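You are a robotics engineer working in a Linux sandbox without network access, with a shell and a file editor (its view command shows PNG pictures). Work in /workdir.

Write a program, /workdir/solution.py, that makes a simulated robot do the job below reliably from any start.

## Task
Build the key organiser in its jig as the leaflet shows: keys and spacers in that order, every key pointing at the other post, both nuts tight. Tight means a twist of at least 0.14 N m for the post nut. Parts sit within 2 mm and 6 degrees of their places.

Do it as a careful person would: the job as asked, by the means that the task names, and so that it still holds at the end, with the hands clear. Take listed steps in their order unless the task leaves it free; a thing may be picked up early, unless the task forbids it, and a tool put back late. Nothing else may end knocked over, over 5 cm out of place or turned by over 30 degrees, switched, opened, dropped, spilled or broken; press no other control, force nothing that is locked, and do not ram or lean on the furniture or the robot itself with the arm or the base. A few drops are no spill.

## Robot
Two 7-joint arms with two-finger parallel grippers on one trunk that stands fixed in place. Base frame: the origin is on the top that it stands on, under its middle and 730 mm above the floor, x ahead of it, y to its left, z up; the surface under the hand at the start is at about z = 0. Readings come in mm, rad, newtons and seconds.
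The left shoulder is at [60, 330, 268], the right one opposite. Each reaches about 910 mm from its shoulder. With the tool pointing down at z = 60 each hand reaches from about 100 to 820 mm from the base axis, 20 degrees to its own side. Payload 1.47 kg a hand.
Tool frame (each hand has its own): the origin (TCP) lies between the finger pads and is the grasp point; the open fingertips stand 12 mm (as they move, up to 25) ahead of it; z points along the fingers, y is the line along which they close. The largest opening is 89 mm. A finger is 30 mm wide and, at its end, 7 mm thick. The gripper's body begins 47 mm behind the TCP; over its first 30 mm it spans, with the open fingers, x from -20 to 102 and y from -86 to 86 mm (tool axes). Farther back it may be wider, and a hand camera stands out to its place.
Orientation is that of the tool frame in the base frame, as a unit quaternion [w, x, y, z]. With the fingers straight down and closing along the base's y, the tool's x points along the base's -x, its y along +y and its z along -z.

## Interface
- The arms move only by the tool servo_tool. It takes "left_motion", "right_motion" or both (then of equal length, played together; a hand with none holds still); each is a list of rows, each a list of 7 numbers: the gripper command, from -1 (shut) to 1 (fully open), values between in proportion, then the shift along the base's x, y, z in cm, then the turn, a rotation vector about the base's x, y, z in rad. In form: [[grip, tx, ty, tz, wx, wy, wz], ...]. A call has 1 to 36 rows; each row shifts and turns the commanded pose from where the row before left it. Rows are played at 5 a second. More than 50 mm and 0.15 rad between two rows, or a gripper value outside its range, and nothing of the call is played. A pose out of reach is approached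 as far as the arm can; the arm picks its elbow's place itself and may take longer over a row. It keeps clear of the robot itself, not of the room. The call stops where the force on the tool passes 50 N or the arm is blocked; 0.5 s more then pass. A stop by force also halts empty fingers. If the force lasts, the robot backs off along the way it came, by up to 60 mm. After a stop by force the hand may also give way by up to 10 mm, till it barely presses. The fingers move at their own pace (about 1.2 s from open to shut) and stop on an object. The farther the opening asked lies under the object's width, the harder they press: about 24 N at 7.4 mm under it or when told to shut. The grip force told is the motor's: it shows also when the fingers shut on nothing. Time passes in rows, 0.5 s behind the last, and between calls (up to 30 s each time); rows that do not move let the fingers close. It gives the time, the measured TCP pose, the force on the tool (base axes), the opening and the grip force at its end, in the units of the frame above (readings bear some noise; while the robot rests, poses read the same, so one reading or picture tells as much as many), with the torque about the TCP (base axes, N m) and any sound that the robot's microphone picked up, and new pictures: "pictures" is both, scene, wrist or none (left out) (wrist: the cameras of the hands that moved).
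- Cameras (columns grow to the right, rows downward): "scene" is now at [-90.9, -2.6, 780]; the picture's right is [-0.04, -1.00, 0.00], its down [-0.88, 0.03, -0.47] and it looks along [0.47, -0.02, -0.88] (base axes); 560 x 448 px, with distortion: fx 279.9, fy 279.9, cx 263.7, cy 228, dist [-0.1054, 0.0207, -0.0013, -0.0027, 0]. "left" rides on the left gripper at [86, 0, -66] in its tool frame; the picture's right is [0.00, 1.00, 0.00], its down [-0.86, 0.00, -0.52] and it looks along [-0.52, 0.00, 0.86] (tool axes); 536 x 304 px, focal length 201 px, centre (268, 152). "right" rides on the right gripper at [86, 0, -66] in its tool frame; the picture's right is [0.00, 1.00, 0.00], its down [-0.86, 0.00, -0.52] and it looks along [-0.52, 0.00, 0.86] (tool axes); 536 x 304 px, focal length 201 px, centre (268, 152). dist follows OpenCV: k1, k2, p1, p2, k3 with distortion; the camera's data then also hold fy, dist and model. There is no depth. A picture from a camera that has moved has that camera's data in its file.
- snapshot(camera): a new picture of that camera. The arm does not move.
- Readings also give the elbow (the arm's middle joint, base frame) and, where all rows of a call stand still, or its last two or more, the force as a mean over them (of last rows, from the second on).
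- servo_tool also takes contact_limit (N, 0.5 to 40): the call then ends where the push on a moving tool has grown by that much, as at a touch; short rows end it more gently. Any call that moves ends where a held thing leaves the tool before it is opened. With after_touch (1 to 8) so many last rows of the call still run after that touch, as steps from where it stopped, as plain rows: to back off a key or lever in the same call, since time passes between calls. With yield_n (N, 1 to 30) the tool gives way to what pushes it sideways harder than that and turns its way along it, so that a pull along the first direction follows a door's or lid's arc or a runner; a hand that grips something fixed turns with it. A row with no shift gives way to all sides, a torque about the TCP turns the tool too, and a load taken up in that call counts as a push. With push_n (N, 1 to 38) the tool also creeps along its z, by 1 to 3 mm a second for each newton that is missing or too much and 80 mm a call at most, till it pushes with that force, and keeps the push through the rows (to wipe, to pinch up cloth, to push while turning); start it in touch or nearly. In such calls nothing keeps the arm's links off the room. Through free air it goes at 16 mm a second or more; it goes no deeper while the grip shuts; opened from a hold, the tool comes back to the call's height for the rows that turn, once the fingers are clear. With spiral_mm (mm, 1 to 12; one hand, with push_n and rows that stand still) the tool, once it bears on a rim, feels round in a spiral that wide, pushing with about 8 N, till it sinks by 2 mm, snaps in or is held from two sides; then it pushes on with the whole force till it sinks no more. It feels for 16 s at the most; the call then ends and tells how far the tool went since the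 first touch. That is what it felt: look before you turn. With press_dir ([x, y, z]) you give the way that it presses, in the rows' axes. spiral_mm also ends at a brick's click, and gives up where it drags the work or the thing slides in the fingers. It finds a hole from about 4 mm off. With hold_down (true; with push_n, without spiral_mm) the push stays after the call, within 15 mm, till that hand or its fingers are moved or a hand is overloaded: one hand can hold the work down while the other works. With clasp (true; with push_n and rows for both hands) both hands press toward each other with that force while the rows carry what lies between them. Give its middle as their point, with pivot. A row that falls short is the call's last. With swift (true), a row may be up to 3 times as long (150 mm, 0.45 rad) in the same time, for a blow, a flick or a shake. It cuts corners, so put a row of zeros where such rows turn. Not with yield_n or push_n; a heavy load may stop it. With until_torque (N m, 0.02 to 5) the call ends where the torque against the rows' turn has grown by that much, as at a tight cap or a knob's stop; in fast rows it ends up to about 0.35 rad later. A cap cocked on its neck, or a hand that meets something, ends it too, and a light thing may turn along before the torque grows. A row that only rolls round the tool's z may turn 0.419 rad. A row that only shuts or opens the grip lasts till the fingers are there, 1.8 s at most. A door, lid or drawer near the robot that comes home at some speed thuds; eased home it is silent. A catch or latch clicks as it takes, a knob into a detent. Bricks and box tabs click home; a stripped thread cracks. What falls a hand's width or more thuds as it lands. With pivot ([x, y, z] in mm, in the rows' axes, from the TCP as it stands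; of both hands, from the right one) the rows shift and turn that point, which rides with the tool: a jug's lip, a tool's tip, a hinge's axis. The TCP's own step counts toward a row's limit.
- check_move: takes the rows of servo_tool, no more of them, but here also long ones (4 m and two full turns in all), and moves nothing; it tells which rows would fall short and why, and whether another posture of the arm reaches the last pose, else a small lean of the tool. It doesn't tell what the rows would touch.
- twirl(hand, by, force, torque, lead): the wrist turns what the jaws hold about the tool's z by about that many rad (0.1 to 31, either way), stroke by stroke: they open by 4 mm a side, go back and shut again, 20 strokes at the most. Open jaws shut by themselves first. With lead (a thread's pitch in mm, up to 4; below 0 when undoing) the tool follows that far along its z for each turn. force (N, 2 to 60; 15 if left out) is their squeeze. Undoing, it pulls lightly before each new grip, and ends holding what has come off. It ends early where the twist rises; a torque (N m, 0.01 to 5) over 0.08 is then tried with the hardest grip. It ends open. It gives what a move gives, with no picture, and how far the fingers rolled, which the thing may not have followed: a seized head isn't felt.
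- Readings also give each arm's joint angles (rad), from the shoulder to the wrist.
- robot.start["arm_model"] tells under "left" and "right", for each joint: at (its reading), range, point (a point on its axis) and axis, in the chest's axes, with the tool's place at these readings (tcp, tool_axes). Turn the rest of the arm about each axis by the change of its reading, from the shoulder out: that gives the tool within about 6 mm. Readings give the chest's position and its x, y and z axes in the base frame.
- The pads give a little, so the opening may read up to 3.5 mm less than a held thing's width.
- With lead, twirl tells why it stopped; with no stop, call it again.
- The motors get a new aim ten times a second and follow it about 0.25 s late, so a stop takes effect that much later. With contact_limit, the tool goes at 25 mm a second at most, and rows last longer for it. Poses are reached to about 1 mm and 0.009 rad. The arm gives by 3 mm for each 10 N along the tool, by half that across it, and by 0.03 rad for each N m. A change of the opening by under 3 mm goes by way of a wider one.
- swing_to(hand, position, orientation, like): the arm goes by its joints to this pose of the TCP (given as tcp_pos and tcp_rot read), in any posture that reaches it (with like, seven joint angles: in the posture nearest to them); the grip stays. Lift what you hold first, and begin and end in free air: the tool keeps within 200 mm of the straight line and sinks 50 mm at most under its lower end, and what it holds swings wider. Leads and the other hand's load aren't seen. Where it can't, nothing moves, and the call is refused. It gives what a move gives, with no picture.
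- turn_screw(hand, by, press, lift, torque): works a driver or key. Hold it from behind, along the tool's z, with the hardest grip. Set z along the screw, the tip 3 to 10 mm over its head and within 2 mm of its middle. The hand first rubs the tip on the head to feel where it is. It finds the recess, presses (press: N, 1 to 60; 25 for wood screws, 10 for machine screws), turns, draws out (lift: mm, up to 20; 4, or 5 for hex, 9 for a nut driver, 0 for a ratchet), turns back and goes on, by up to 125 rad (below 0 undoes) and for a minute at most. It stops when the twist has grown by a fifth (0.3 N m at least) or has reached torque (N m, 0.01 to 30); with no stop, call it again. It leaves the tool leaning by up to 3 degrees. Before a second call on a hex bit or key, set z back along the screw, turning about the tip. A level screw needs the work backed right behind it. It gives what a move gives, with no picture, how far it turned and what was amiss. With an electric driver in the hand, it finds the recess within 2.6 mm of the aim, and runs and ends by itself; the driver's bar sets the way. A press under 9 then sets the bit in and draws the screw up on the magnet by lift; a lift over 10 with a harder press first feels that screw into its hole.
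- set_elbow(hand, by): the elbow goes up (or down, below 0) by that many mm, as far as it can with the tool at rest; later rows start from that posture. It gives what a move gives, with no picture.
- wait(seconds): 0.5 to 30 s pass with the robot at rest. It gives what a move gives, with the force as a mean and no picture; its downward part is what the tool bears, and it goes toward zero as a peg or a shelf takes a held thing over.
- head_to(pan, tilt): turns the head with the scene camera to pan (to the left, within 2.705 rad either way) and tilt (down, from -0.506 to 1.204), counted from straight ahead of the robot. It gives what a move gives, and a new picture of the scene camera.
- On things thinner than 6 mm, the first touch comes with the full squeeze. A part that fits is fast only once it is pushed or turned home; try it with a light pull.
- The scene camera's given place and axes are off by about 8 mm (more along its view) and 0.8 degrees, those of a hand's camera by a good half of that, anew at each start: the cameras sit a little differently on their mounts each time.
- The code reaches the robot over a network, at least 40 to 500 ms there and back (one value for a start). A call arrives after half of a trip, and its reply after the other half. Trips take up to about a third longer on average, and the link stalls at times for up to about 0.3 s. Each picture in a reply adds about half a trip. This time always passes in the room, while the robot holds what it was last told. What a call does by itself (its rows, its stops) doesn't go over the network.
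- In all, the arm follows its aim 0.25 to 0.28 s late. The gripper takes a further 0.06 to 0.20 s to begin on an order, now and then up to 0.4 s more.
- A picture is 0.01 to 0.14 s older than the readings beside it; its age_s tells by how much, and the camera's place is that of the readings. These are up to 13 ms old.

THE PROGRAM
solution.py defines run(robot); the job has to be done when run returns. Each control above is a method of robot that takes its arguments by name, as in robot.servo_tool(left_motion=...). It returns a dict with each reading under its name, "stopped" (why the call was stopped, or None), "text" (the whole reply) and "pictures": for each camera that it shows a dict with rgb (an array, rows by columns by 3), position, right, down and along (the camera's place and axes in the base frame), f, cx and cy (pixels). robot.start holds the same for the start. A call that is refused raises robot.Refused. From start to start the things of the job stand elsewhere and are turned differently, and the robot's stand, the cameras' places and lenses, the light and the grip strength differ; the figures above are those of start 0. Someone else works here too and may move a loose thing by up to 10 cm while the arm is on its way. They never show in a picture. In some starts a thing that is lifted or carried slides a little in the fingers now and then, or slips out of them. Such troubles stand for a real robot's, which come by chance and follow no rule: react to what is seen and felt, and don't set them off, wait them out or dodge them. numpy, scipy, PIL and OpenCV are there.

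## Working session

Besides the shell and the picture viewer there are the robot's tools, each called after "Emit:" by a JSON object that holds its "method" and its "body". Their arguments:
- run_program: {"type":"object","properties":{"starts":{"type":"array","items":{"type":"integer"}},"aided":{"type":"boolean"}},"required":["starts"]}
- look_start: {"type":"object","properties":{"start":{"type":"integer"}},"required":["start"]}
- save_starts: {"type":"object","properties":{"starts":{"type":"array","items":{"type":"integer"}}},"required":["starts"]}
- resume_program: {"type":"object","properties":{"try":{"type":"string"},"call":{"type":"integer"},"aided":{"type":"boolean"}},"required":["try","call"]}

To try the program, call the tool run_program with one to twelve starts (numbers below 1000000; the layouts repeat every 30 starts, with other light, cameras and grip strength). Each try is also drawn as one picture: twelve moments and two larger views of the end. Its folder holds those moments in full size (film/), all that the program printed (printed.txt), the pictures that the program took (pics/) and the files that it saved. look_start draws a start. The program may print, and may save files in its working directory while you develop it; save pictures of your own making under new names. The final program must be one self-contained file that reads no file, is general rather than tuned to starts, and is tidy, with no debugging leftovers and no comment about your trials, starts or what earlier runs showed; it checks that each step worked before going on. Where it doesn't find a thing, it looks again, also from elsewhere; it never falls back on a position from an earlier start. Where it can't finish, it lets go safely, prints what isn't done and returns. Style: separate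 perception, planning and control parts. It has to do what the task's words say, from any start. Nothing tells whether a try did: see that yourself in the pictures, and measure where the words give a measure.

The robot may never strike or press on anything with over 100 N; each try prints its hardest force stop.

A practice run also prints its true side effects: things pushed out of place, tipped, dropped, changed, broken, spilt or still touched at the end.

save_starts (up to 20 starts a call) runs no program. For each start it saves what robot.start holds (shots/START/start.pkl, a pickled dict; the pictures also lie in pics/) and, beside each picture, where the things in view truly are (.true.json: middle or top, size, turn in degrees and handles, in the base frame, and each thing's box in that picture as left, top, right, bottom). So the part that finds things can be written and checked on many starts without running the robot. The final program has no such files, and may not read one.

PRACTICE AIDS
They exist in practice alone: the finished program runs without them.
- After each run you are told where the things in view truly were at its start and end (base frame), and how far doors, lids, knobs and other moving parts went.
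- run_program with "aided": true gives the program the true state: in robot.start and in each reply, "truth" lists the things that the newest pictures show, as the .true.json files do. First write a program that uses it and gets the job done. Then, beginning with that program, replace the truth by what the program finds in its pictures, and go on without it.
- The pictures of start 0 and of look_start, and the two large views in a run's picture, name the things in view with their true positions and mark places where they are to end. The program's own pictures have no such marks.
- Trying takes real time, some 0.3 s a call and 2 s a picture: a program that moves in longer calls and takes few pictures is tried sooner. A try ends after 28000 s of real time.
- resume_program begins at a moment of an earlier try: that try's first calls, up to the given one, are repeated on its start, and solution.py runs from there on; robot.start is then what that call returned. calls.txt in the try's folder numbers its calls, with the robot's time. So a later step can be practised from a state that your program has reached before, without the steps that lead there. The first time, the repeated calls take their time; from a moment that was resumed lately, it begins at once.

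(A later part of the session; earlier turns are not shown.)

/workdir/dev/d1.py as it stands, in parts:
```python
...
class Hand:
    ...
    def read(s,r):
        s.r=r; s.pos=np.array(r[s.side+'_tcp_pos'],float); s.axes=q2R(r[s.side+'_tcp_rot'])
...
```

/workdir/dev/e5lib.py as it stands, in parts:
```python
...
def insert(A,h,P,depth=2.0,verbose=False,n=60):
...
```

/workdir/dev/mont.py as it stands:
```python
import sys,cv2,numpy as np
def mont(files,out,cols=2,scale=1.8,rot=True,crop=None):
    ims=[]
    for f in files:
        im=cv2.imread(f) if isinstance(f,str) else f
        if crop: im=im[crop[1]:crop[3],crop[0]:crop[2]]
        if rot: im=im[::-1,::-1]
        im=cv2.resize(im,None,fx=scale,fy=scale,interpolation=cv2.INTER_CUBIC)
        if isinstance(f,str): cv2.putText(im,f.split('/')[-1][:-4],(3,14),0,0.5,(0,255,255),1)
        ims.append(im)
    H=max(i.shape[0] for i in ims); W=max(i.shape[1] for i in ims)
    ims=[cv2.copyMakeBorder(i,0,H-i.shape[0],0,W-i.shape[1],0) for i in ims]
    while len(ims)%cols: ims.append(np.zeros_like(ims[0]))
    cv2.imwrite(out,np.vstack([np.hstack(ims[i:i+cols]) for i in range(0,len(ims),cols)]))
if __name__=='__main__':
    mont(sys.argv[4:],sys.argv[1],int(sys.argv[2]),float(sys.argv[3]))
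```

```bash
cd /workdir; cat > /tmp/v3.py <<'E'
import pickle,numpy as np
np.set_printoptions(suppress=True,precision=2,linewidth=200)
st=pickle.load(open(f'shots/29/start.pkl','rb'))
print(st['arm_model']['right'])
for s in (2,26):
  P=pickle.load(open(f'runs/011_start{s}/pics.pkl','rb'))
  for p in P:
    if p['side']=='right' or s==2:
        R=p['tcp'][1]; print(s,p['tag'],p['side'],np.round(p['tcp'][0]),'yaw',round(np.degrees(np.arctan2(-R[0,1],R[1,1]))),np.array(p['q']))
E
python /tmp/v3.py; tail -n 3 runs/008_start0/calls.txt | cut -c1-400; grep -m3 -n twirl runs/009_start0/calls.txt | cut -c1-300; cat runs/009_start0/printed.txt | cut -c1-420 | tail -n 32
```

```text
{'at': [1.30114, -0.88069, -0.66602, 2.12005, -0.5058, 1.7551, -2.40733], 'range': [[-3.05433, 3.05433], [-2.02458, 2.05949], [-3.05433, 3.05433], [-0.05236, 3.15905], [-3.05433, 3.05433], [-1.65806, 3.10669], [-3.05433, 3.05433]], 'point': [[60.0, -330.0, 0.0], [60.0, -330.0, 0.0], [-0.2, -547.8, 186.6], [38.1, -531.1, 218.4], [303.6, -341.6, 348.3], [303.6, -341.6, 348.3], [360.1, -290.5, 251.5]], 'axis': [[0.0, 0.0, 1.0], [-0.9639, 0.2664, 0.0], [-0.2054, -0.7433, 0.6366], [-0.6531, 0.5886, 0.4764], [0.7289, 0.6592, 0.1849], [-0.6708, 0.7416, 0.0003], [0.0009, 0.0013, -1.0]], 'slides': [False, False, False, False, False, False, False], 'tcp': [360.2, -290.3, 101.7], 'tool_axes': [[-1.0, -0.001, -0.0009], [-0.001, 1.0, 0.0013], [0.0009, 0.0013, -1.0]]}
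2 survey right [ 350. -154.  144.] yaw 0 [ 0.9   0.09 -0.51  2.2   0.25  1.38 -2.87]
2 survey left [391. 246. 144.] yaw 0 [ 0.6   0.13 -0.43  2.14  0.14  1.42 -3.04]
2 front right [ 220. -153.  146.] yaw 0 [ 0.95 -0.33 -0.37  2.61  0.2   1.29 -2.62]
2 front left [260. 247. 145.] yaw 0 [ 0.61 -0.32 -0.35  2.6   0.05  1.36 -2.85]
2 cal right [ 350. -163.  131.] yaw -50 [ 0.7  -0.31 -0.18  2.66 -0.08  0.79 -1.69]
2 cal left [350. 256. 130.] yaw 50 [ 0.37 -0.45 -0.13  2.77 -0.08  0.81 -1.96]
2 cal right [ 350. -163.  130.] yaw -100 [ 0.57 -0.17  0.06  2.5  -0.2   1.   -0.64]
2 cal left [350. 256. 130.] yaw 100 [ 0.18 -0.34  0.21  2.66 -0.19  0.95 -0.9 ]
2 cal right [ 350. -163.  130.] yaw -170 [ 0.39 -0.43  0.18  2.81  0.02  0.59  0.36]
2 cal left [350. 256. 130.] yaw 170 [ 0.05 -0.6   0.25  2.92  0.2   0.64 -0.06]
2 jig right [ 350. -283.  165.] yaw -90 [ 0.54 -0.59 -0.38  2.73 -0.25  0.98 -1.21]
2 jig left [345.  45. 105.] yaw 180 [ 0.07 -0.03  0.71  2.46  0.03  0.71  0.76]
2 jig left [345.  46. 104.] yaw 90 [ 0.13 -0.03  0.66  2.46  0.02  0.7  -0.81]
2 jig left [345.  46. 104.] yaw 0 [ 0.18 -0.03  0.6   2.46  0.03  0.7  -2.38]
2 leaflet left [515.   8. 344.] yaw 0 [ 0.14  0.    0.57  1.83 -0.34  1.   -2.29]
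2 jig right [344.  46. 105.] yaw -90 [ 0.9   0.18  0.03  2.21 -0.01  0.76 -0.64]
2 jig right [345.  46. 105.] yaw 0 [ 0.72  0.18  0.21  2.2  -0.06  0.76 -2.18]
2 nut right [ 200. -152.   74.] yaw 0 [ 0.61 -0.17  0.01  2.73  0.36  1.06 -2.77]
2 nut right [238. -82.  51.] yaw 0 [ 0.64  0.2   0.04  2.4   0.43  1.12 -2.77]
2 nut right [ 256. -173.   47.] yaw 0 [ 0.46  0.31 -0.06  2.35  0.33  1.33 -2.97]
2 nut right [ 234. -224.   80.] yaw 0 [ 0.45 -0.2  -0.09  2.73  0.19  1.13 -2.91]
2 nut right [ 272. -153.   55.] yaw 0 [ 0.51  0.17 -0.03  2.43  0.31  1.17 -2.88]
2 nut right [ 290. -244.   52.] yaw 0 [ 0.29  0.33 -0.09  2.31  0.18  1.38 -3.06]
26 survey right [ 349. -304.  142.] yaw 0 [-1.37 -0.17  1.41  2.32  0.16  1.4   3.06]
26 front right [ 223. -303.  145.] yaw 0 [-0.82 -0.73  0.88  2.71  0.41  1.55  2.76]
26 cal right [ 350. -313.  130.] yaw -50 [-1.41 -1.7   1.15  2.67  1.26  1.87  3.06]
26 cal right [ 350. -313.  130.] yaw -54 [-1.55 -2.02  1.08  2.65  1.36  2.17  3.06]
26 cal right [ 349. -314.  130.] yaw -54 [-1.56 -2.01  1.08  2.66  1.36  2.17  3.06]
26 jig right [ 350. -436.  165.] yaw 26 [-1.67 -1.56  1.11  2.63  1.11  1.62  1.49]
26 jig right [ 344. -105.  105.] yaw 26 [-0.84 -1.18  1.43  2.42  1.03  1.35  2.63]
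26 jig right [ 345. -106.  105.] yaw 116 [-0.59 -0.88  1.35  2.63  1.04  0.92  1.09]
26 nut right [ 252. -298.   90.] yaw 117 [-0.84 -0.7   1.01  2.81  0.59  1.26  0.72]
26 nut right [ 290. -225.   67.] yaw 118 [-1.19 -0.39  1.5   2.57  0.54  1.2   0.99]
26 nut right [ 306. -316.   63.] yaw 122 [-1.89 -0.5   1.91  2.39  0.41  1.37  0.77]
331 448.9 s servo_tool
332 450.6 s servo_tool
333 451.6 s servo_tool
365:365 492.6 s twirl
367:367 542.8 s twirl
369:369 591.9 s twirl
     5 [-0.04  0.26 -1.9 ] [0.4, 0.8, -0.8] 1.4
     6 [-0.04  0.46 -2.2 ] [-0.9, -0.1, 1.3] 1.0
     7 [-0.04  0.46 -2.2 ] [-0.7, 0.4, 2.4] 0.3
     8 [-0.04  0.46 -2.2 ] [-1.4, 0.6, 2.8] -0.4
     9 [-0.18  0.4  -2.2 ] [0.7, 1.5, 2.3] -0.4
     10 [-0.18  0.4  -2.2 ] [0.0, 2.2, 4.9] -1.1
     11 [-0.08  0.4  -2.2 ] [-0.2, 2.1, 4.5] -1.1
     12 [-0.1   0.38 -2.2 ] [-1.1, 2.9, 3.9] -1.1
     13 [-0.1   0.38 -2.2 ] [-0.9, 3.8, 3.1] -1.1
     14 [-0.1   0.38 -2.2 ] [-0.4, 4.2, 3.3] -1.1
     15 [-0.2   0.26 -2.1 ] [-0.3, 5.4, 3.6] -1.2
     16 [-0.2   0.26 -2.1 ] [0.2, 6.1, 2.7] -1.2
     17 [-0.08  0.16 -2.1 ] [-0.4, 5.2, 2.6] -1.2
     18 [ 0.06  0.12 -2.1 ] [-0.6, 5.9, 3.3] -1.2
     19 [ 0.36  0.24 -2.2 ] [-2.1, 4.6, 4.0] -1.1
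     20 [ 0.1  -0.04 -1.9 ] [-1.0, 5.5, 2.9] -1.4
     21 [ 0.22 -0.04 -1.9 ] [-1.9, 5.3, 3.3] -1.4
     22 [ 0.3   0.08 -2.  ] [0.3, 4.6, 3.3] -1.3
     23 [ 0.2   0.06 -2.  ] [0.3, 6.3, 2.6] -1.3
     24 [ 0.36  0.14 -2.1 ] [-1.2, 4.6, 4.3] -1.2
     25 [-0.26  0.02 -2.  ] [0.3, 5.7, 2.0] -1.3
  NOT IN
   | time: 484.2 | right_tcp_pos: [344.8, 14.2, 94.4] | right_force: [-0.5, 4.8, 7.1] | right_mean force: [-0.65, 4.71, 5.85] | right_ft_torque: [0.07, 0.02, 0.01] | right_grip_width: 19.3 | right_finger_force: 24.2 | right joints allow a turn about the tool's z of: [3.84, -2.269]
   | time: 492.6 | right_tcp_pos: [344.8, 10.1, 90.1] | right_force: [-0.6, 0.0, -0.3] | right_mean force: [-0.45, 0.85, 1.16] | right_ft_torque: [0.01, 0.01, 0.02] | right_grip_width: 29.4 | right_finger_force: 0.0 | fingers rolled: 3.142 | strokes: 2
dict_keys(['stopped', 'text', 'time', 'left_tcp_pos', 'left_tcp_rot', 'left_force', 'left_mean force', 'left_ft_torque', 'left_grip_width', 'left_finger_force', 'left_joint angles', 'left_elbow', 'right_tcp_pos', 'right_tcp_rot', 'right_force', 'right_mean force', 'right_ft_torque', 'right_grip_width', 'right_finger_force', 'right_joint angles', 'right_elbow', 'chest position', 'chest axes', 'head pan, tilt', 'finger
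[{'name': 'post nut', 'centre': [345.0, 14.0, 72.0], 'size': [20.0, 19.0, 10.0], 'yaw': 161.0, 'tilt': 0, 'foot_top_z': [67.0, 77.0]}, {'name': 'post nut', 'centre': [172.0, -214.0, 5.0], 'size': [20.0, 19.0, 10.0], 'yaw': -161.0, 'tilt': 180, 'foot_top_z': [0.0, 10.0]}]
   | time: 542.8 | right_tcp_pos: [345.5, 14.4, 89.8] | right_force: [0.3, 0.5, -0.5] | right_mean force: [0.1, 0.16, -0.26] | right_ft_torque: [0.02, -0.01, -0.02] | right_grip_width: 29.4 | right_finger_force: 0.1 | fingers rolled: 12.566 | strokes: 5
[{'name': 'post nut', 'centre': [345.0, 14.0, 70.0], 'size': [20.0, 19.0, 10.0], 'yaw': 162.0, 'tilt': 0, 'foot_top_z': [65.0, 75.0]}, {'name': 'post nut', 'centre': [172.0, -214.0, 5.0], 'size': [20.0, 19.0, 10.0], 'yaw': -161.0, 'tilt': 180, 'foot_top_z': [0.0, 10.0]}]
   | time: 591.9 | right_tcp_pos: [345.3, 14.6, 88.3] | right_force: [0.1, -0.4, 0.1] | right_mean force: [-0.21, -0.03, -0.02] | right_ft_torque: [0.0, 0.0, -0.01] | right_grip_width: 29.4 | right_finger_force: 0.0 | fingers rolled: 12.566 | strokes: 5
[{'name': 'post nut', 'centre': [345.0, 14.0, 69.0], 'size': [20.0, 19.0, 10.0], 'yaw': 162.0, 'tilt': 0, 'foot_top_z': [64.0, 74.0]}, {'name': 'post nut', 'centre': [172.0, -214.0, 5.0], 'size': [20.0, 19.0, 10.0], 'yaw': -161.0, 'tilt': 180, 'foot_top_z': [0.0, 10.0]}]
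   | time: 646.9 | right_tcp_pos: [344.7, 14.5, 88.9] | right_force: [-0.7, -0.2, 0.5] | right_mean force: [0.27, 0.09, 0.02] | right_ft_torque: [0.0, 0.0, 0.01] | right_grip_width: 29.6 | right_finger_force: 0.1 | fingers rolled: 9.652 | strokes: 6 | stopped: the twist at the wrist rose to the torque asked for
[{'name': 'post nut', 'centre': [345.0, 14.0, 68.0], 'size': [20.0, 19.0, 10.0], 'yaw': -43.0, 'tilt': 0, 'foot_top_z': [63.0, 73.0]}, {'name': 'post nut', 'centre': [172.0, -214.0, 5.0], 'size': [20.0, 19.0, 10.0], 'yaw': -161.0, 'tilt': 180, 'foot_top_z': [0.0, 10.0]}]
```

```bash
mkdir -p /workdir/src; cd /workdir/src; cat > a_geometry.py <<'E'
"""Build the key organiser in its jig: five keys, five spacers, the cover and two nuts.

Lengths are in mm and angles in degrees, in the robot's base frame unless a name says otherwise.
The file has five parts: geometry and the kit, perception, planning, control, and the job itself.
"""
from dataclasses import dataclass, field
from itertools import product

import cv2
import numpy as np
from scipy import ndimage
from scipy.optimize import least_squares
from scipy.spatial.transform import Rotation


# ======================================================================================
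# Geometry and the kit
# ======================================================================================

UP = np.array([0.0, 0.0, 1.0])
POINTING_DOWN = np.diag([-1.0, 1.0, -1.0])


class Failure(Exception):
    """A step that could not be done."""


def vec(*numbers):
    return np.array(numbers, float)


def length(vectors):
    return np.linalg.norm(vectors, axis=-1)


def unit(vectors):
    return vectors / np.maximum(length(vectors), 1e-9)[..., None]


def wrap(angle, period=360.0):
    return (angle + period / 2) % period - period / 2


def turn(axis, angle):
    return Rotation.from_euler(axis, angle, degrees=True).as_matrix()


def heading(vector):
    return float(np.degrees(np.arctan2(vector[1], vector[0])))


def toward(angle):
    return turn("z", angle)[:, 0]


def angle_between(a, b):
    return np.degrees(np.arccos(np.clip(np.sum(unit(a) * unit(b), axis=-1), -1, 1)))


def at_height(point, z):
    return vec(point[0], point[1], z)


def plane_points(xs, ys, z=0.0):
    x, y = np.meshgrid(xs, ys, indexing="ij")
    return np.stack([x, y, np.full_like(x, z, dtype=float)], axis=-1)


def tool_axes(yaw, pitch):
    """Fingers down; a positive pitch leans the wrist toward the yaw's heading and lifts the camera."""
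    return turn("z", yaw) @ turn("y", pitch) @ POINTING_DOWN


class Pose:
    """A frame: its origin, and its axes as columns."""

    def __init__(self, origin=(0, 0, 0), axes=np.eye(3)):
        self.origin = np.array(origin, float)
        self.axes = np.array(axes, float)

    @classmethod
    def level(cls, origin, yaw):
        return cls(origin, turn("z", yaw))

    def __matmul__(self, other):
        return Pose(self.place(other.origin), self.axes @ other.axes)

    def place(self, points):
        return np.asarray(points, float) @ self.axes.T + self.origin

    def local(self, points):
        return (np.asarray(points, float) - self.origin) @ self.axes

    def inverse(self):
        return Pose(-self.origin @ self.axes, self.axes.T)

    def shifted(self, shift):
        return Pose(self.origin + shift, self.axes)

    @property
    def yaw(self):
        return heading(self.axes[:, 0])


@dataclass
class Prism:
    """An outline in a part's own frame, with its outward normals, drawn out from one height to another."""
    points: np.ndarray
    normals: np.ndarray
    low: float
    high: float
    hollow: bool = False
    radius: float = 0.0

    @classmethod
    def round(cls, x, radius, low, high, span=(0, 360), hollow=False):
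        count = max(10, int(np.radians(span[1] - span[0]) * radius / 1.6))
        angles = np.radians(span[0] + (span[1] - span[0]) * (np.arange(count) + 0.5) / count)
        normals = np.stack([np.cos(angles), np.sin(angles), 0 * angles], axis=1)
        return cls(vec(x, 0, 0) + radius * normals, normals, low, high, hollow)

    @classmethod
    def straight(cls, x0, x1, y, low, high):
        xs = np.linspace(x0, x1, int((x1 - x0) / 2) + 1)
        points = np.stack([xs, np.full_like(xs, y), 0 * xs], axis=1)
        return cls(points, np.tile(vec(0, np.sign(y), 0), (len(xs), 1)), low, high)


@dataclass
class Kind:
    """A sort of part. Its frame lies in the middle of what is gripped, with x along its length."""
    name: str
    width: float
    height: float
    holes: tuple
    shape: list
    extent: tuple
    period: float = 0.0


MAT_HALF = vec(150, 350)
MAT_HEIGHT = 15.0
GRID_PITCH = 25.0
JIG_BOX = ((-112, 66), (-27, 27), 26.0)
POST_GAP = 64.0
POST_RADIUS = 2.0
POST_LENGTH = 30.8
BACK_HEIGHT = 23.4
LAYER = 4.0
PEDESTAL_HEIGHT = 8.2
THREAD_LEAD = 0.7


def strap_shape(low, high, rounded_ends):
    ends = [Prism.round(34 * end, 16, low, high, (90 - 170 * end * end + 90 * (1 - end), 170 - 90 * end))
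            for end in rounded_ends]
    return ends + [Prism.straight(-34, 34, side, low, high) for side in (-16, 16)]


KEY = Kind("key", 25.0, LAYER, (-3.0,),
           [Prism.round(0, 12.5, -2, 2, (28, 332)), Prism.round(-3, 2.6, -2, 2, hollow=True),
            Prism.straight(15, 37, 4.5, -1, 1)], (-12.5, 42.0), 360.0)
SPACER = Kind("spacer", 23.0, LAYER, (0.0,),
              [Prism.round(0, 11.8, -2, 2), Prism.round(0, 2.6, -2, 2, hollow=True)], (-12.0, 12.0))
COVER = Kind("cover", 32.0, LAYER, (-32.0, 32.0),
             strap_shape(-2, 2, (1, -1)) + [Prism.round(x, 2.6, -2, 2, hollow=True) for x in (-32, 32)],
             (-50.0, 50.0), 180.0)
NUT = Kind("nut", 19.5, 10.0, (0.0,), [Prism.round(0, 9.85, -5, 5)], (-10.0, 10.0))
BACK_SHAPE = strap_shape(-1, 0, (1,))

# The leaflet's steps, from the bottom up: the key, and whether it goes on the post by the ring.
LEAFLET = (("red", False), ("blue", True), ("yellow", False), ("green", True), ("white", False))
E
python - <<'E'
for end in (1,-1): print((90 - 170 * end * end + 90 * (1 - end), 170 - 90 * end))
E
cd /workdir; cat > /tmp/v4.py <<'E'
import pickle,sys,cv2,numpy as np
sys.path.insert(0,'dev')
from vis import *
P=pickle.load(open('runs/008_start0/pics.pkl','rb'))
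print([(i,p['side'][0],np.round(p['tcp'][0]).tolist()) for i,p in enumerate(P)])
ims=[]
for i in (0,1,2,3,12,13,19,20,21,22):
    p=P[i]; im=p['rgb'][60:290,168:368][::-1,::-1,::-1]
    im=(255*(im/255.)**0.7).astype(np.uint8)
    ims.append(cv2.resize(im,None,fx=1.9,fy=1.9,interpolation=cv2.INTER_CUBIC))
a=np.vstack([np.hstack(ims[:5]),np.hstack(ims[5:])])
P=pickle.load(open('runs/011_start13/pics.pkl','rb'))
ims=[cv2.resize(P[i]['rgb'][100:230,178:358][::-1,::-1,::-1],None,fx=3.5,fy=3.5,interpolation=cv2.INTER_CUBIC) for i in (11,12,15)]
b=np.hstack(ims); b=cv2.copyMakeBorder(b,0,0,0,a.shape[1]-b.shape[1],0)
cv2.imwrite('view/a.png',np.vstack([a,b]))
E
python /tmp/v4.py
```

```text
(-80, 80)
(100, 260)
[(0, 'l', [410.0, 344.0, 111.0]), (1, 'l', [344.0, 74.0, 109.0]), (2, 'r', [410.0, -144.0, 111.0]), (3, 'r', [344.0, 13.0, 111.0]), (4, 'l', [288.0, 242.0, 113.0]), (5, 'l', [346.0, 17.0, 108.0]), (6, 'r', [412.0, -203.0, 110.0]), (7, 'r', [346.0, 79.0, 110.0]), (8, 'l', [411.0, 244.0, 111.0]), (9, 'l', [346.0, 76.0, 110.0]), (10, 'r', [410.0, -258.0, 109.0]), (11, 'r', [346.0, 12.0, 109.0]), (12, 'l', [293.0, 344.0, 107.0]), (13, 'l', [345.0, 19.0, 111.0]), (14, 'r', [346.0, -174.0, 112.0]), (15, 'r', [343.0, 78.0, 109.0]), (16, 'l', [351.0, 292.0, 110.0]), (17, 'l', [347.0, 75.0, 111.0]), (18, 'r', [350.0, -226.0, 108.0]), (19, 'r', [345.0, 16.0, 111.0]), (20, 'l', [254.0, 49.0, 109.0]), (21, 'l', [344.0, 46.0, 109.0]), (22, 'r', [300.0, -85.0, 112.0]), (23, 'r', [344.0, 17.0, 113.0])]
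```

View /workdir/view/a.png

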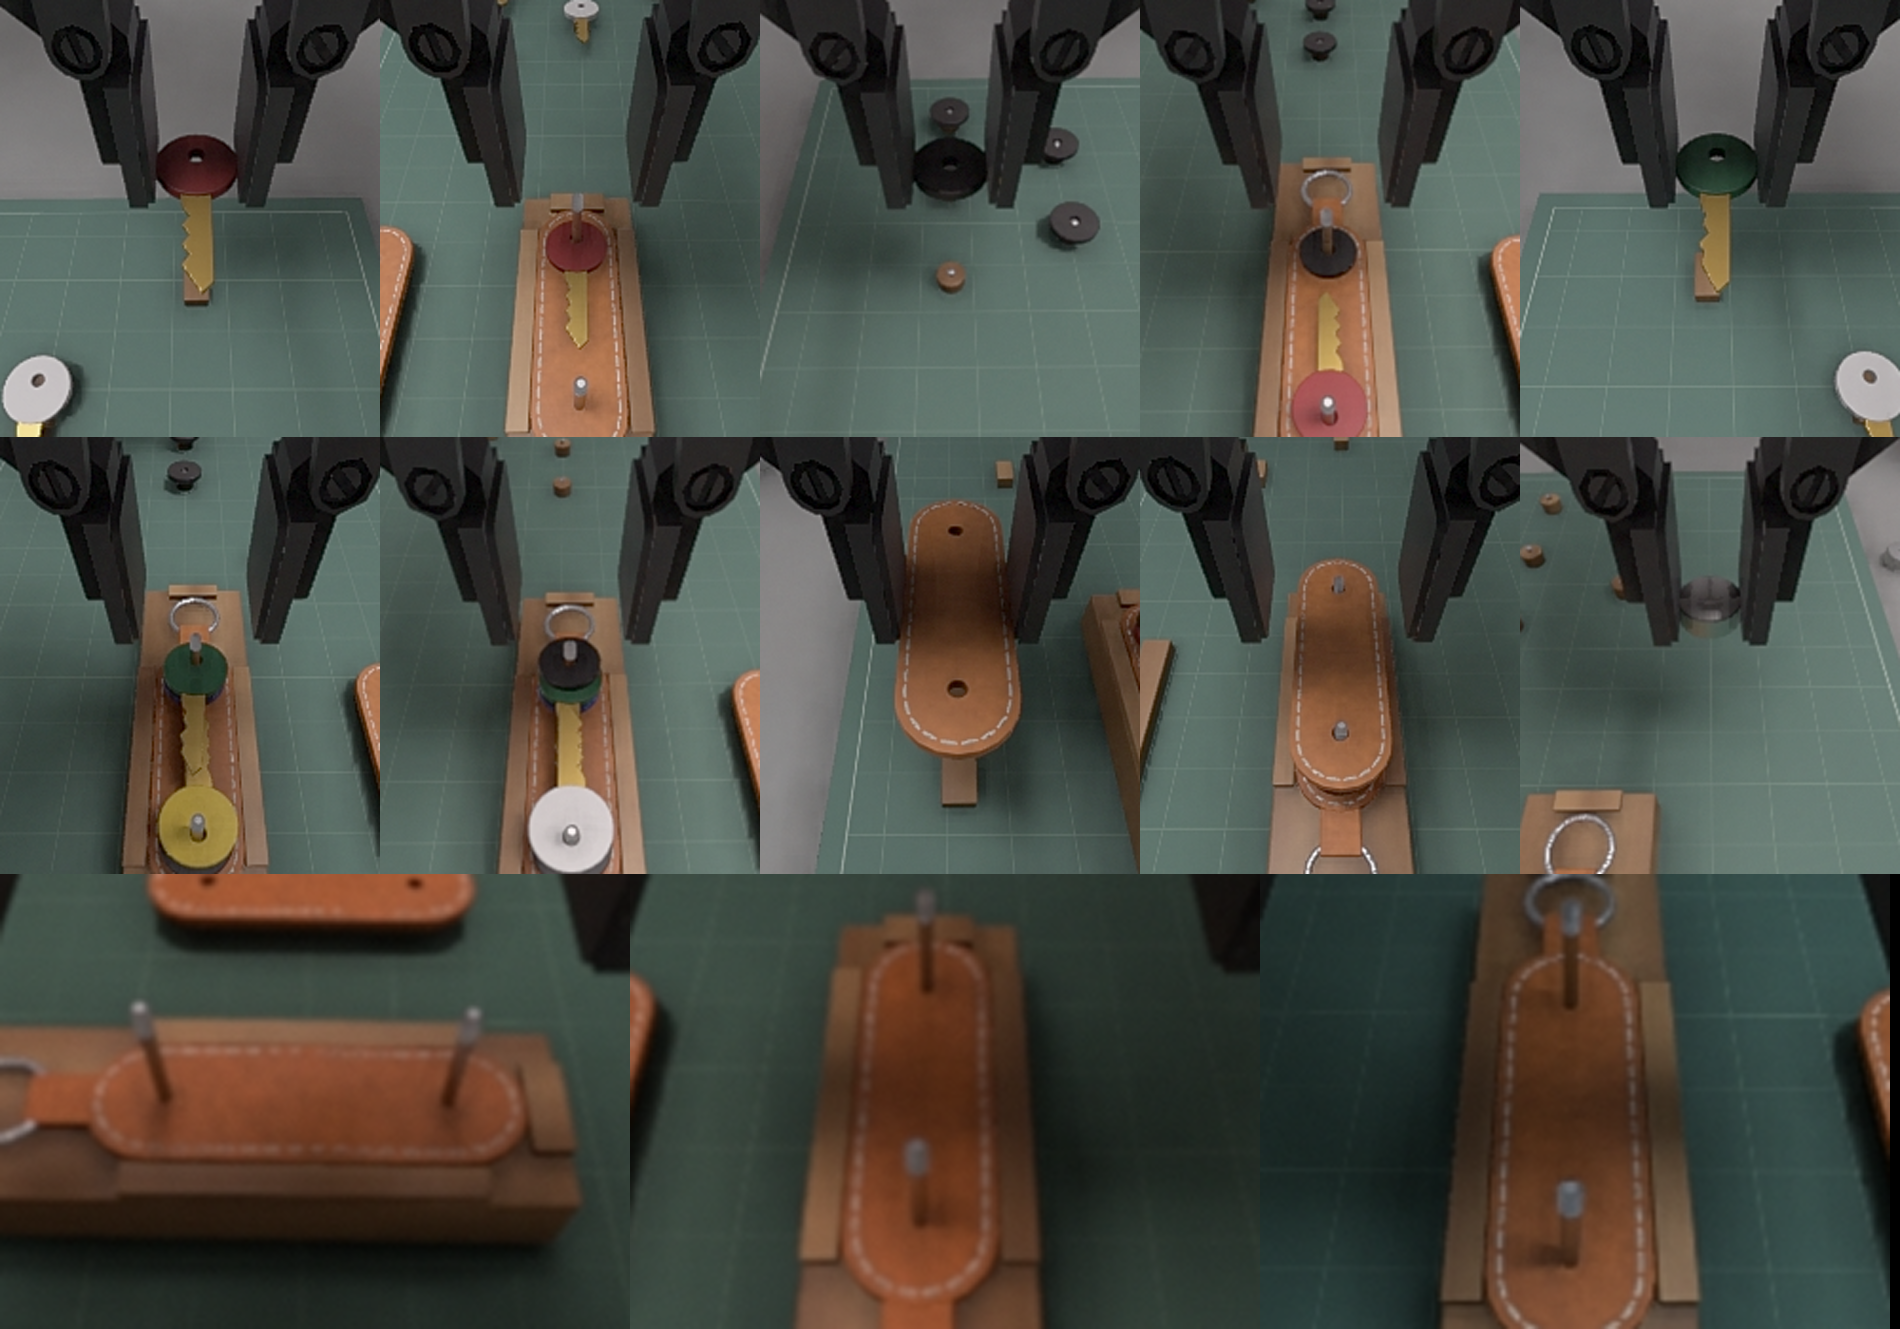

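```bash
cd /workdir/src; python - <<'E'
s=open('a_geometry.py').read()
a=s.index('def strap_shape'); b=s.index('KEY = Kind')
s=s[:a]+'''STRAP_SIDES = [Prism.straight(-34, 34, side, -2, 2) for side in (-16, 16)]
STRAP_ENDS = [Prism.round(34, 16, -2, 2, (-85, 85)), Prism.round(-34, 16, -2, 2, (95, 265))]
'''+s[b:]
s=s.replace("strap_shape(-2, 2, (1, -1)) +","STRAP_SIDES + STRAP_ENDS +").replace("BACK_SHAPE = strap_shape(-1, 0, (1,))\n","")
open('a_geometry.py','w').write(s)
E
cat > b_views.py <<'E'


# ======================================================================================
# Perception: pictures, the mat and the cameras' mounts
# ======================================================================================

CAMERA_IN_TOOL = vec(86, 0, -66)


def finger_reach(opening):
    """How far the fingertips stand ahead of the TCP."""
    return float(np.interp(opening, (0, 8, 25, 33, 40, 60, 89), (24.4, 25.2, 25.2, 24.8, 24.3, 21.2, 12.3)))


def remap(image, pixels, interpolation=cv2.INTER_LINEAR):
    """The image's values at pixels given in an array of any shape."""
    flat = pixels.reshape(-1, 2).astype(np.float32)
    padded = np.concatenate([flat, np.zeros((-len(flat) % 1024, 2), np.float32)]).reshape(-1, 1024, 2)
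    if not len(padded):
        return np.zeros(pixels.shape[:-1] + image.shape[2:], image.dtype)
    values = cv2.remap(image, padded, None, interpolation, borderMode=cv2.BORDER_CONSTANT)
    return values.reshape(-1, *image.shape[2:])[:len(flat)].reshape(pixels.shape[:-1] + image.shape[2:])


class Mount:
    """How a camera truly sits, against the place that it reports."""

    def __init__(self):
        self.pose = Pose()


class View:
    """One picture, with the geometry to look up points of the room in it."""

    def __init__(self, picture, mount=None, tool=None, opening=None):
        self.rgb = picture["rgb"].astype(np.float32)
        left, _, right = np.linalg.svd(np.stack([picture[axis] for axis in ("right", "down", "along")], axis=1))
        self.reported = Pose(picture["position"], left @ right)
        self.focal = vec(picture["f"], picture.get("fy", picture["f"]))
        self.middle = vec(picture["cx"], picture["cy"]) - 0.5
        self.distortion = picture.get("dist")
        self.mount = mount or Mount()
        self.tool, self.opening = tool, opening
        self.smooth = cv2.GaussianBlur(self.rgb, (0, 0), 0.8)
        red, green, blue = np.moveaxis(self.smooth, -1, 0)
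        self.green = ((green > 1.15 * red) & (green > 0.95 * blue) & (green > 18)).astype(np.float32)
        self.clear = self._clear_of_fingers()

    @property
    def pose(self):
        return self.reported @ self.mount.pose

    def project(self, points):
        local = self.pose.local(points)
        flat = local[..., :2] / np.maximum(local[..., 2:], 1.0)
        square = np.sum(flat * flat, axis=-1, keepdims=True)
        if self.distortion is not None:
            flat = flat * (1 + self.distortion[0] * square + self.distortion[1] * square ** 2)
        return np.where((local[..., 2:] > 1) & (square < 9), flat * self.focal + self.middle, -1000.0)

    def on_plane(self, pixels, z):
        pose = self.pose
        rays = np.concatenate([(pixels - self.middle) / self.focal, np.ones_like(pixels[..., :1])], -1) @ pose.axes.T
        return pose.origin + rays * ((z - pose.origin[2]) / rays[..., 2:])

    def sees(self, pixels):
        return remap(self.clear, pixels) > 0.99

    def colour_at(self, points):
        """The middling colour at those of the points that are in sight."""
        pixels = self.project(points)
        seen = self.sees(pixels)
        return np.median(remap(self.smooth, pixels[seen]), axis=0) if seen.mean() > 0.4 else None

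    def _clear_of_fingers(self):
        clear = np.zeros(self.rgb.shape[:2], np.float32)
        clear[3:-3, 3:-3] = 1
        if self.tool is not None:
            inner, tip = self.opening / 2 - 2, finger_reach(self.opening)
            for side in (-1, 1):
                corners = [(x, side * y, tip + z) for x in (-17, 17)
                           for y, z in ((inner, 3), (inner + 14, 3), (inner, -70), (inner + 44, -70))]
                hull = cv2.convexHull(self.project(self.tool.place(corners)).round().astype(np.int32))
                cv2.fillConvexPoly(clear, hull, 0)
        return clear


def find_mat(views, yaws):
    """The pose of the rectangle that best covers what the views show green."""
    cell = 2.0
    xs, ys = np.arange(-100, 800, cell), np.arange(-750, 750, cell)
    best = (-np.inf, None)
    for yaw in yaws:
        points = plane_points(xs, ys, MAT_HEIGHT) @ turn("z", yaw).T
        votes = np.zeros(points.shape[:2], np.float32)
        for view in views:
            pixels = view.project(points)
            near = length(points - view.pose.origin) < 2.2 * (view.pose.origin[2] - MAT_HEIGHT)
            votes += (1.5 * remap(view.green, pixels) - 0.5) * view.sees(pixels) * near
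        cover = cv2.blur(votes, tuple(int(size) | 1 for size in 2 * MAT_HALF[::-1] / cell))
        place = np.unravel_index(cover.argmax(), cover.shape)
        best = max(best, (cover[place], Pose.level(points[place], yaw)), key=lambda entry: entry[0])
    return best[1] if best[0] > 0.15 else None


class Calibration:
    """Finds a hand camera's mount from the mat's grid, seen with the hand turned in several ways."""

    LINES = (np.arange(-5, 6), np.arange(-13, 14))

    def __init__(self, mount, mat):
        self.mount, self.guess, self.mat = mount, mat, mat
        self.views, self.sightings = [], []
        self.numbers = np.zeros(10 + sum(map(len, self.LINES)))
        self.scatter = np.inf

    def add(self, view):
        self.views.append(view)
        self.sightings.append(self._sight_lines(view, 12.0, 3.5))
        self._solve()
        self.sightings[-1] = self._sight_lines(view, 0.0, 2.0)
        self._solve()

    def finish(self):
        self.sightings = [self._sight_lines(view, 0.0, 1.5) for view in self.views]
        self._solve()
        return self.scatter < 0.3 and sum(len(pixels) > 25 for pixels, _, _ in self.sightings) >= 4

    def _sight_lines(self, view, common_reach, own_reach):
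        """Where the pieces of grid line show: their pixels, the lines' numbers, and pixels per mm."""
        step, margin = 0.25, 3.0
        across = np.arange(-(common_reach + own_reach + margin), common_reach + own_reach + margin + 0.01, step)
        brightness = np.log(view.rgb.mean(axis=2) + 5)
        found = []
        for axis in (0, 1):
            line, piece = np.meshgrid(self.LINES[axis], self.LINES[1 - axis][:-1] + 0.5, indexing="ij")
            index = (line - line.min() + axis * len(self.LINES[0])).ravel()
            normal, along = self.mat.axes[:, axis], self.mat.axes[:, 1 - axis]
            middles = (self.mat.origin + np.outer(GRID_PITCH * line.ravel() + self.numbers[10 + index], normal)
                       + np.outer(GRID_PITCH * piece.ravel(), along))
            pixels = view.project(middles)
            scale = np.abs(np.sum((view.project(middles + normal) - pixels)
                                  * perpendicular(view.project(middles + along) - pixels), axis=1))
            keep = view.sees(pixels) & (scale > 0.65)
            middles, index, scale = middles[keep], index[keep], scale[keep]
            pixels = view.project(middles[:, None, None] + across[:, None, None] * normal
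                                  + np.linspace(-8, 8, 9)[:, None] * along)
            on_mat = remap(view.green * view.clear, pixels).min(axis=2) > 0.99
            on_mat = ndimage.minimum_filter1d(on_mat, int(2 * margin / step), axis=1)
            profile = remap(brightness, pixels, cv2.INTER_CUBIC).mean(axis=2)
            ridge = -ndimage.gaussian_filter1d(profile, 0.8 / step, axis=1, order=2) * on_mat / step ** 2
            together = np.clip(ridge, -0.02, 0.02).sum(axis=0) - 1e3 * (np.abs(across) > common_reach + 0.01)
            near = np.abs(across - across[together.argmax()]) <= own_reach
            place, strength = peaks(ridge[:, near])
            good = (strength > 0.003) & on_mat[:, near].all(axis=1)
            shift = across[near][0] + step * place
            found.append((view.project(middles + shift[:, None] * normal)[good], index[good], scale[good]))
        return [np.concatenate(parts) for parts in zip(*found)]

    def _solve(self):
        spread = np.r_[[5] * 3, [0.7] * 3, 30, 30, 2, 3, [0.3] * (len(self.numbers) - 10)]
        nominal = GRID_PITCH * np.concatenate(self.LINES)

        def misses(numbers):
            self.mount.pose = Pose(numbers[:3], Rotation.from_rotvec(numbers[3:6], degrees=True).as_matrix())
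            self.mat = Pose.level(self.guess.origin + numbers[6:9], self.guess.yaw + numbers[9])
            parts = []
            for view, (pixels, index, scale) in zip(self.views, self.sightings):
                local = self.mat.local(view.on_plane(pixels, self.mat.origin[2]))
                value = np.where(index < len(self.LINES[0]), local[:, 0], local[:, 1])
                parts.append((value - nominal[index] - numbers[10 + index]) * scale)
            return np.concatenate(parts)

        self.numbers = least_squares(lambda numbers: np.r_[misses(numbers), 0.3 * numbers / spread], self.numbers,
                                     loss="soft_l1", f_scale=0.3, max_nfev=25).x
        remaining = misses(self.numbers)
        self.scatter = np.median(np.abs(remaining)) if len(remaining) else np.inf


def perpendicular(directions):
    return unit(np.stack([-directions[..., 1], directions[..., 0]], axis=-1))


def peaks(curves):
    """Each row's highest point, between the samples, and its height; a peak at an end counts for nothing."""
    rows, top = np.arange(len(curves)), curves.argmax(axis=1)
    inner = np.clip(top, 1, curves.shape[1] - 2)
    before, at, after = (curves[rows, inner + offset] for offset in (-1, 0, 1))
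    place = inner + np.clip(0.5 * (before - after) / np.minimum(before - 2 * at + after, -1e-9), -1, 1)
    return place, np.where(top == inner, at, 0.0)
E
cat > /workdir/dev/lib.py <<'E'
import glob,pickle,sys
import numpy as np
np.set_printoptions(suppress=True,precision=2,linewidth=200)
def load(parts='abcdef'):
    src=''.join(open(f).read() for f in sorted(glob.glob('/workdir/src/[%s]_*.py'%parts)))
    import types
    m=types.ModuleType('sol'); sys.modules['sol']=m; exec(compile(src,'sol','exec'),m.__dict__); return m
E
cd /workdir; cat > /tmp/t1.py <<'E'
import sys,time; sys.path.insert(0,'dev')
from lib import *
S=load('ab')
Bs={}
for s in range(30):
    st=pickle.load(open(f'shots/{s}/start.pkl','rb'))
    t=time.time(); m=S.find_mat([S.View(st['pictures']['scene'])],range(-12,13,3))
    Bs[s]=m; print(s,m.origin[:2],round(m.yaw),end=' | ')
print(time.time()-t)
for s in (2,13,25):
    P=pickle.load(open(f'runs/011_start{s}/pics.pkl','rb'))
    for side in ('left','right'):
        t=time.time()
        mt=S.Mount(); V=[S.View(p,mt,S.Pose(*p['tcp']),89) for p in P if p['side']==side and p['tag'] in('survey','cal','jig')]
        m=S.find_mat(V[:1],np.arange(-4,5,1.)+0); print(m.origin,m.yaw)
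        C=S.Calibration(mt,m)
        for v in V: C.add(v)
        print(s,side,C.finish(),C.scatter.round(3),C.numbers[:6],C.mat.origin,round(C.mat.yaw,2),[len(x[0]) for x in C.sightings],round(time.time()-t,1))
E
python /tmp/t1.py
```

```text
0 [344.  24.] 0 | 1 [290.  -4.] 0 | 2 [344.  42.] 0 | 3 [322. -40.] 0 | 4 [366.  54.] 0 | 5 [308.  -2.] 0 | 6 [ 338. -110.] 0 | 7 [344.  34.] 0 | 8 [ 348. -114.] 0 | 9 [304.  58.] 0 | 10 [298.   8.] 0 | 11 [ 336. -100.] 0 | 12 [316. -64.] 0 | 13 [366.  36.] 0 | 14 [302. -14.] 0 | 15 [284.   0.] 0 | 16 [310.  18.] 0 | 17 [350. -66.] 0 | 18 [324. -52.] 0 | 19 [370. -40.] 0 | 20 [336. -66.] 0 | 21 [302. -18.] 0 | 22 [272. -24.] 0 | 23 [342.   6.] 0 | 24 [350.  84.] 0 | 25 [360. -52.] 0 | 26 [ 354. -106.] 0 | 27 [338.  54.] 0 | 28 [364. -48.] 0 | 29 [306. -42.] 0 | 0.4627225399017334
[348.78  41.92  15.  ] -1.0
2 left True 0.184 [ 0.05  0.67  0.9  -0.05  0.03 -0.46] [349.92  45.49  14.46] -0.04 [213, 142, 92, 161, 169, 107, 166] 2.3
[358.  50.  15.] 0.0
2 right True 0.149 [-1.68 -5.79  1.27  0.16 -0.27 -0.24] [349.29  45.96  15.35] -0.01 [187, 155, 112, 173, 79, 122, 148] 2.3
[360.  46.  15.] 0.0
13 left True 0.149 [-4.67 -4.42 -2.42  0.23  0.01 -0.55] [350.18  46.02  14.71] -0.01 [206, 144, 100, 162, 163, 113, 154] 2.3
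[348.  44.  15.] 0.0
13 right False 0.375 [-5.31 -0.5  13.12  0.25  2.19 -6.51] [325.95  41.53  10.18] 6.9 [144, 130, 72, 118, 52, 98, 114] 2.5
[354. -56.  15.] 0.0
25 left True 0.154 [ 1.05  0.84 -2.88  0.05 -0.42 -0.24] [350.18 -55.07  14.88] 0.06 [207, 146, 95, 161, 162, 98, 154] 2.4
[350. -52.  15.] 0.0
25 right True 0.111 [-1.37  1.22  0.42  0.07  0.09  0.39] [349.64 -53.91  15.49] 0.04 [200, 152, 105, 181, 71, 119, 174] 2.1
```

```bash
cd /workdir; cat > /tmp/t2.py <<'E'
import sys,time,cv2; sys.path.insert(0,'dev')
from lib import *
from mont import mont
S=load('ab')
P=pickle.load(open(f'runs/011_start13/pics.pkl','rb'))
side='right'
mt=S.Mount(); V=[S.View(p,mt,S.Pose(*p['tcp']),89) for p in P if p['side']==side and p['tag'] in('survey','cal','jig')]
m=S.find_mat(V[:1],np.arange(-4,5,1.)+0)
C=S.Calibration(mt,m); ims=[]
for v in V:
    C.add(v); print(C.scatter.round(3),C.numbers[:10])
    im=(v.rgb*1.6).clip(0,255); im[v.green<.5]*=[1,.6,1]; im[v.clear<.5]+=[60,0,0]; im=im.clip(0,255).astype(np.uint8)[...,::-1].copy()
    for u in C.sightings[-1][0]: cv2.circle(im,tuple(int(round(a)) for a in u),1,(0,255,255),-1)
    ims.append(im)
mont(ims[:4],'view/a.png',2,1.5)
E
python /tmp/t2.py
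```

```text
0.152 [ 0.24 -0.05  0.9   0.09  0.21 -0.01  1.58 -8.83  0.14 -0.08]
0.4 [ 2.65  5.37  3.32  0.03  1.01 -3.29 -4.71 -0.84  0.06  3.31]
0.414 [ 0.23  3.85  7.59 -0.1   1.01 -3.15 -5.23 -3.45 -3.82  3.22]
0.683 [ -6.04  -1.24  14.23   0.3    2.32  -7.05 -25.17  -2.25  -7.26   7.46]
0.624 [ -6.39  -0.69  15.88   0.38   2.42  -8.21 -28.7   -3.24  -6.27   8.58]
0.734 [ -6.26  -0.2   14.46   0.39   2.31  -6.72 -23.06  -2.55  -6.02   7.13]
0.664 [ -5.44  -0.55  13.68   0.27   2.2   -6.57 -22.09  -2.53  -5.25   6.94]
```

View /workdir/view/a.png

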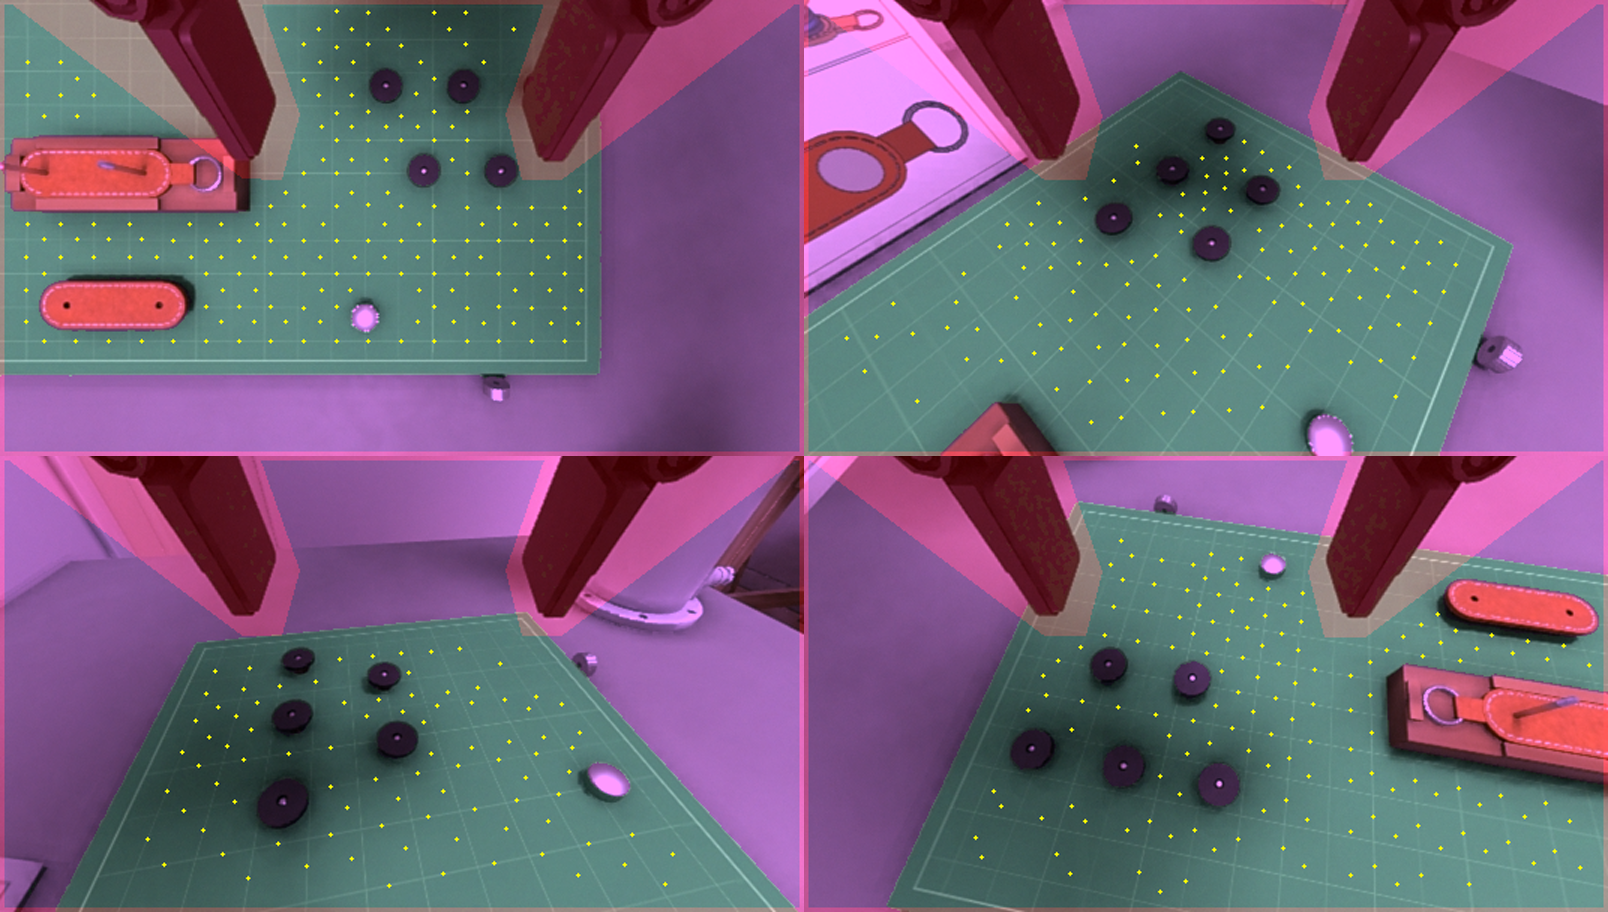

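```bash
cd /workdir; cat > /tmp/t2.py <<'E'
import sys,time,cv2; sys.path.insert(0,'dev')
from lib import *
S=load('ab')
P=pickle.load(open(f'runs/011_start13/pics.pkl','rb'))
side='right'
mt=S.Mount(); V=[S.View(p,mt,S.Pose(*p['tcp']),89) for p in P if p['side']==side and p['tag'] in('survey','cal','jig')]
m=S.find_mat(V[:1],np.arange(-4,5,1.)+0)
C=S.Calibration(mt,m); 
C.add(V[0])
px,idx,sc=C._sight_lines(V[1],12,3.5)
loc=C.mat.local(V[1].on_plane(px,15)); nom=25*np.concatenate(C.LINES)
d=np.where(idx<11,loc[:,0],loc[:,1])-nom[idx]
print(np.percentile(d[idx<11],[10,30,50,70,90]),np.percentile(d[idx>=11],[10,30,50,70,90]))
mt=S.Mount(); V=[S.View(p,mt,S.Pose(*p['tcp']),89) for p in P if p['side']==side and p['tag'] in('survey','cal','jig')]
C=S.Calibration(mt,m)
for i in (0,6,1,5,2,3,4): C.add(V[i]); print(C.scatter.round(3),C.numbers[:10])
E
python /tmp/t2.py
```

```text
[-1.96 -0.63  0.16  1.08  2.59] [ 9.79 11.57 12.33 13.04 14.12]
0.152 [ 0.24 -0.05  0.9   0.09  0.21 -0.01  1.58 -8.83  0.14 -0.08]
0.352 [  0.17   4.66 -18.25   0.34   0.91  -3.25  -5.37  -1.06  16.37   3.33]
0.337 [ -1.18  -9.9  -11.17   0.65  -0.23  -1.41 -14.06  -5.5    1.07   1.23]
0.461 [  1.4  -10.28 -19.67   0.65   0.23  -2.9  -20.96  -2.72  12.01   2.8 ]
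0.593 [  2.78 -10.1  -18.73   0.41   0.1   -3.09 -19.88  -2.51  12.03   2.98]
0.741 [  5.65  -6.6  -20.79   0.5   -0.02  -3.39 -17.84  -2.22  15.76   3.23]
0.807 [  5.81  -6.53 -19.24   0.35  -0.12  -3.49 -17.15  -3.39  16.57   3.29]
```

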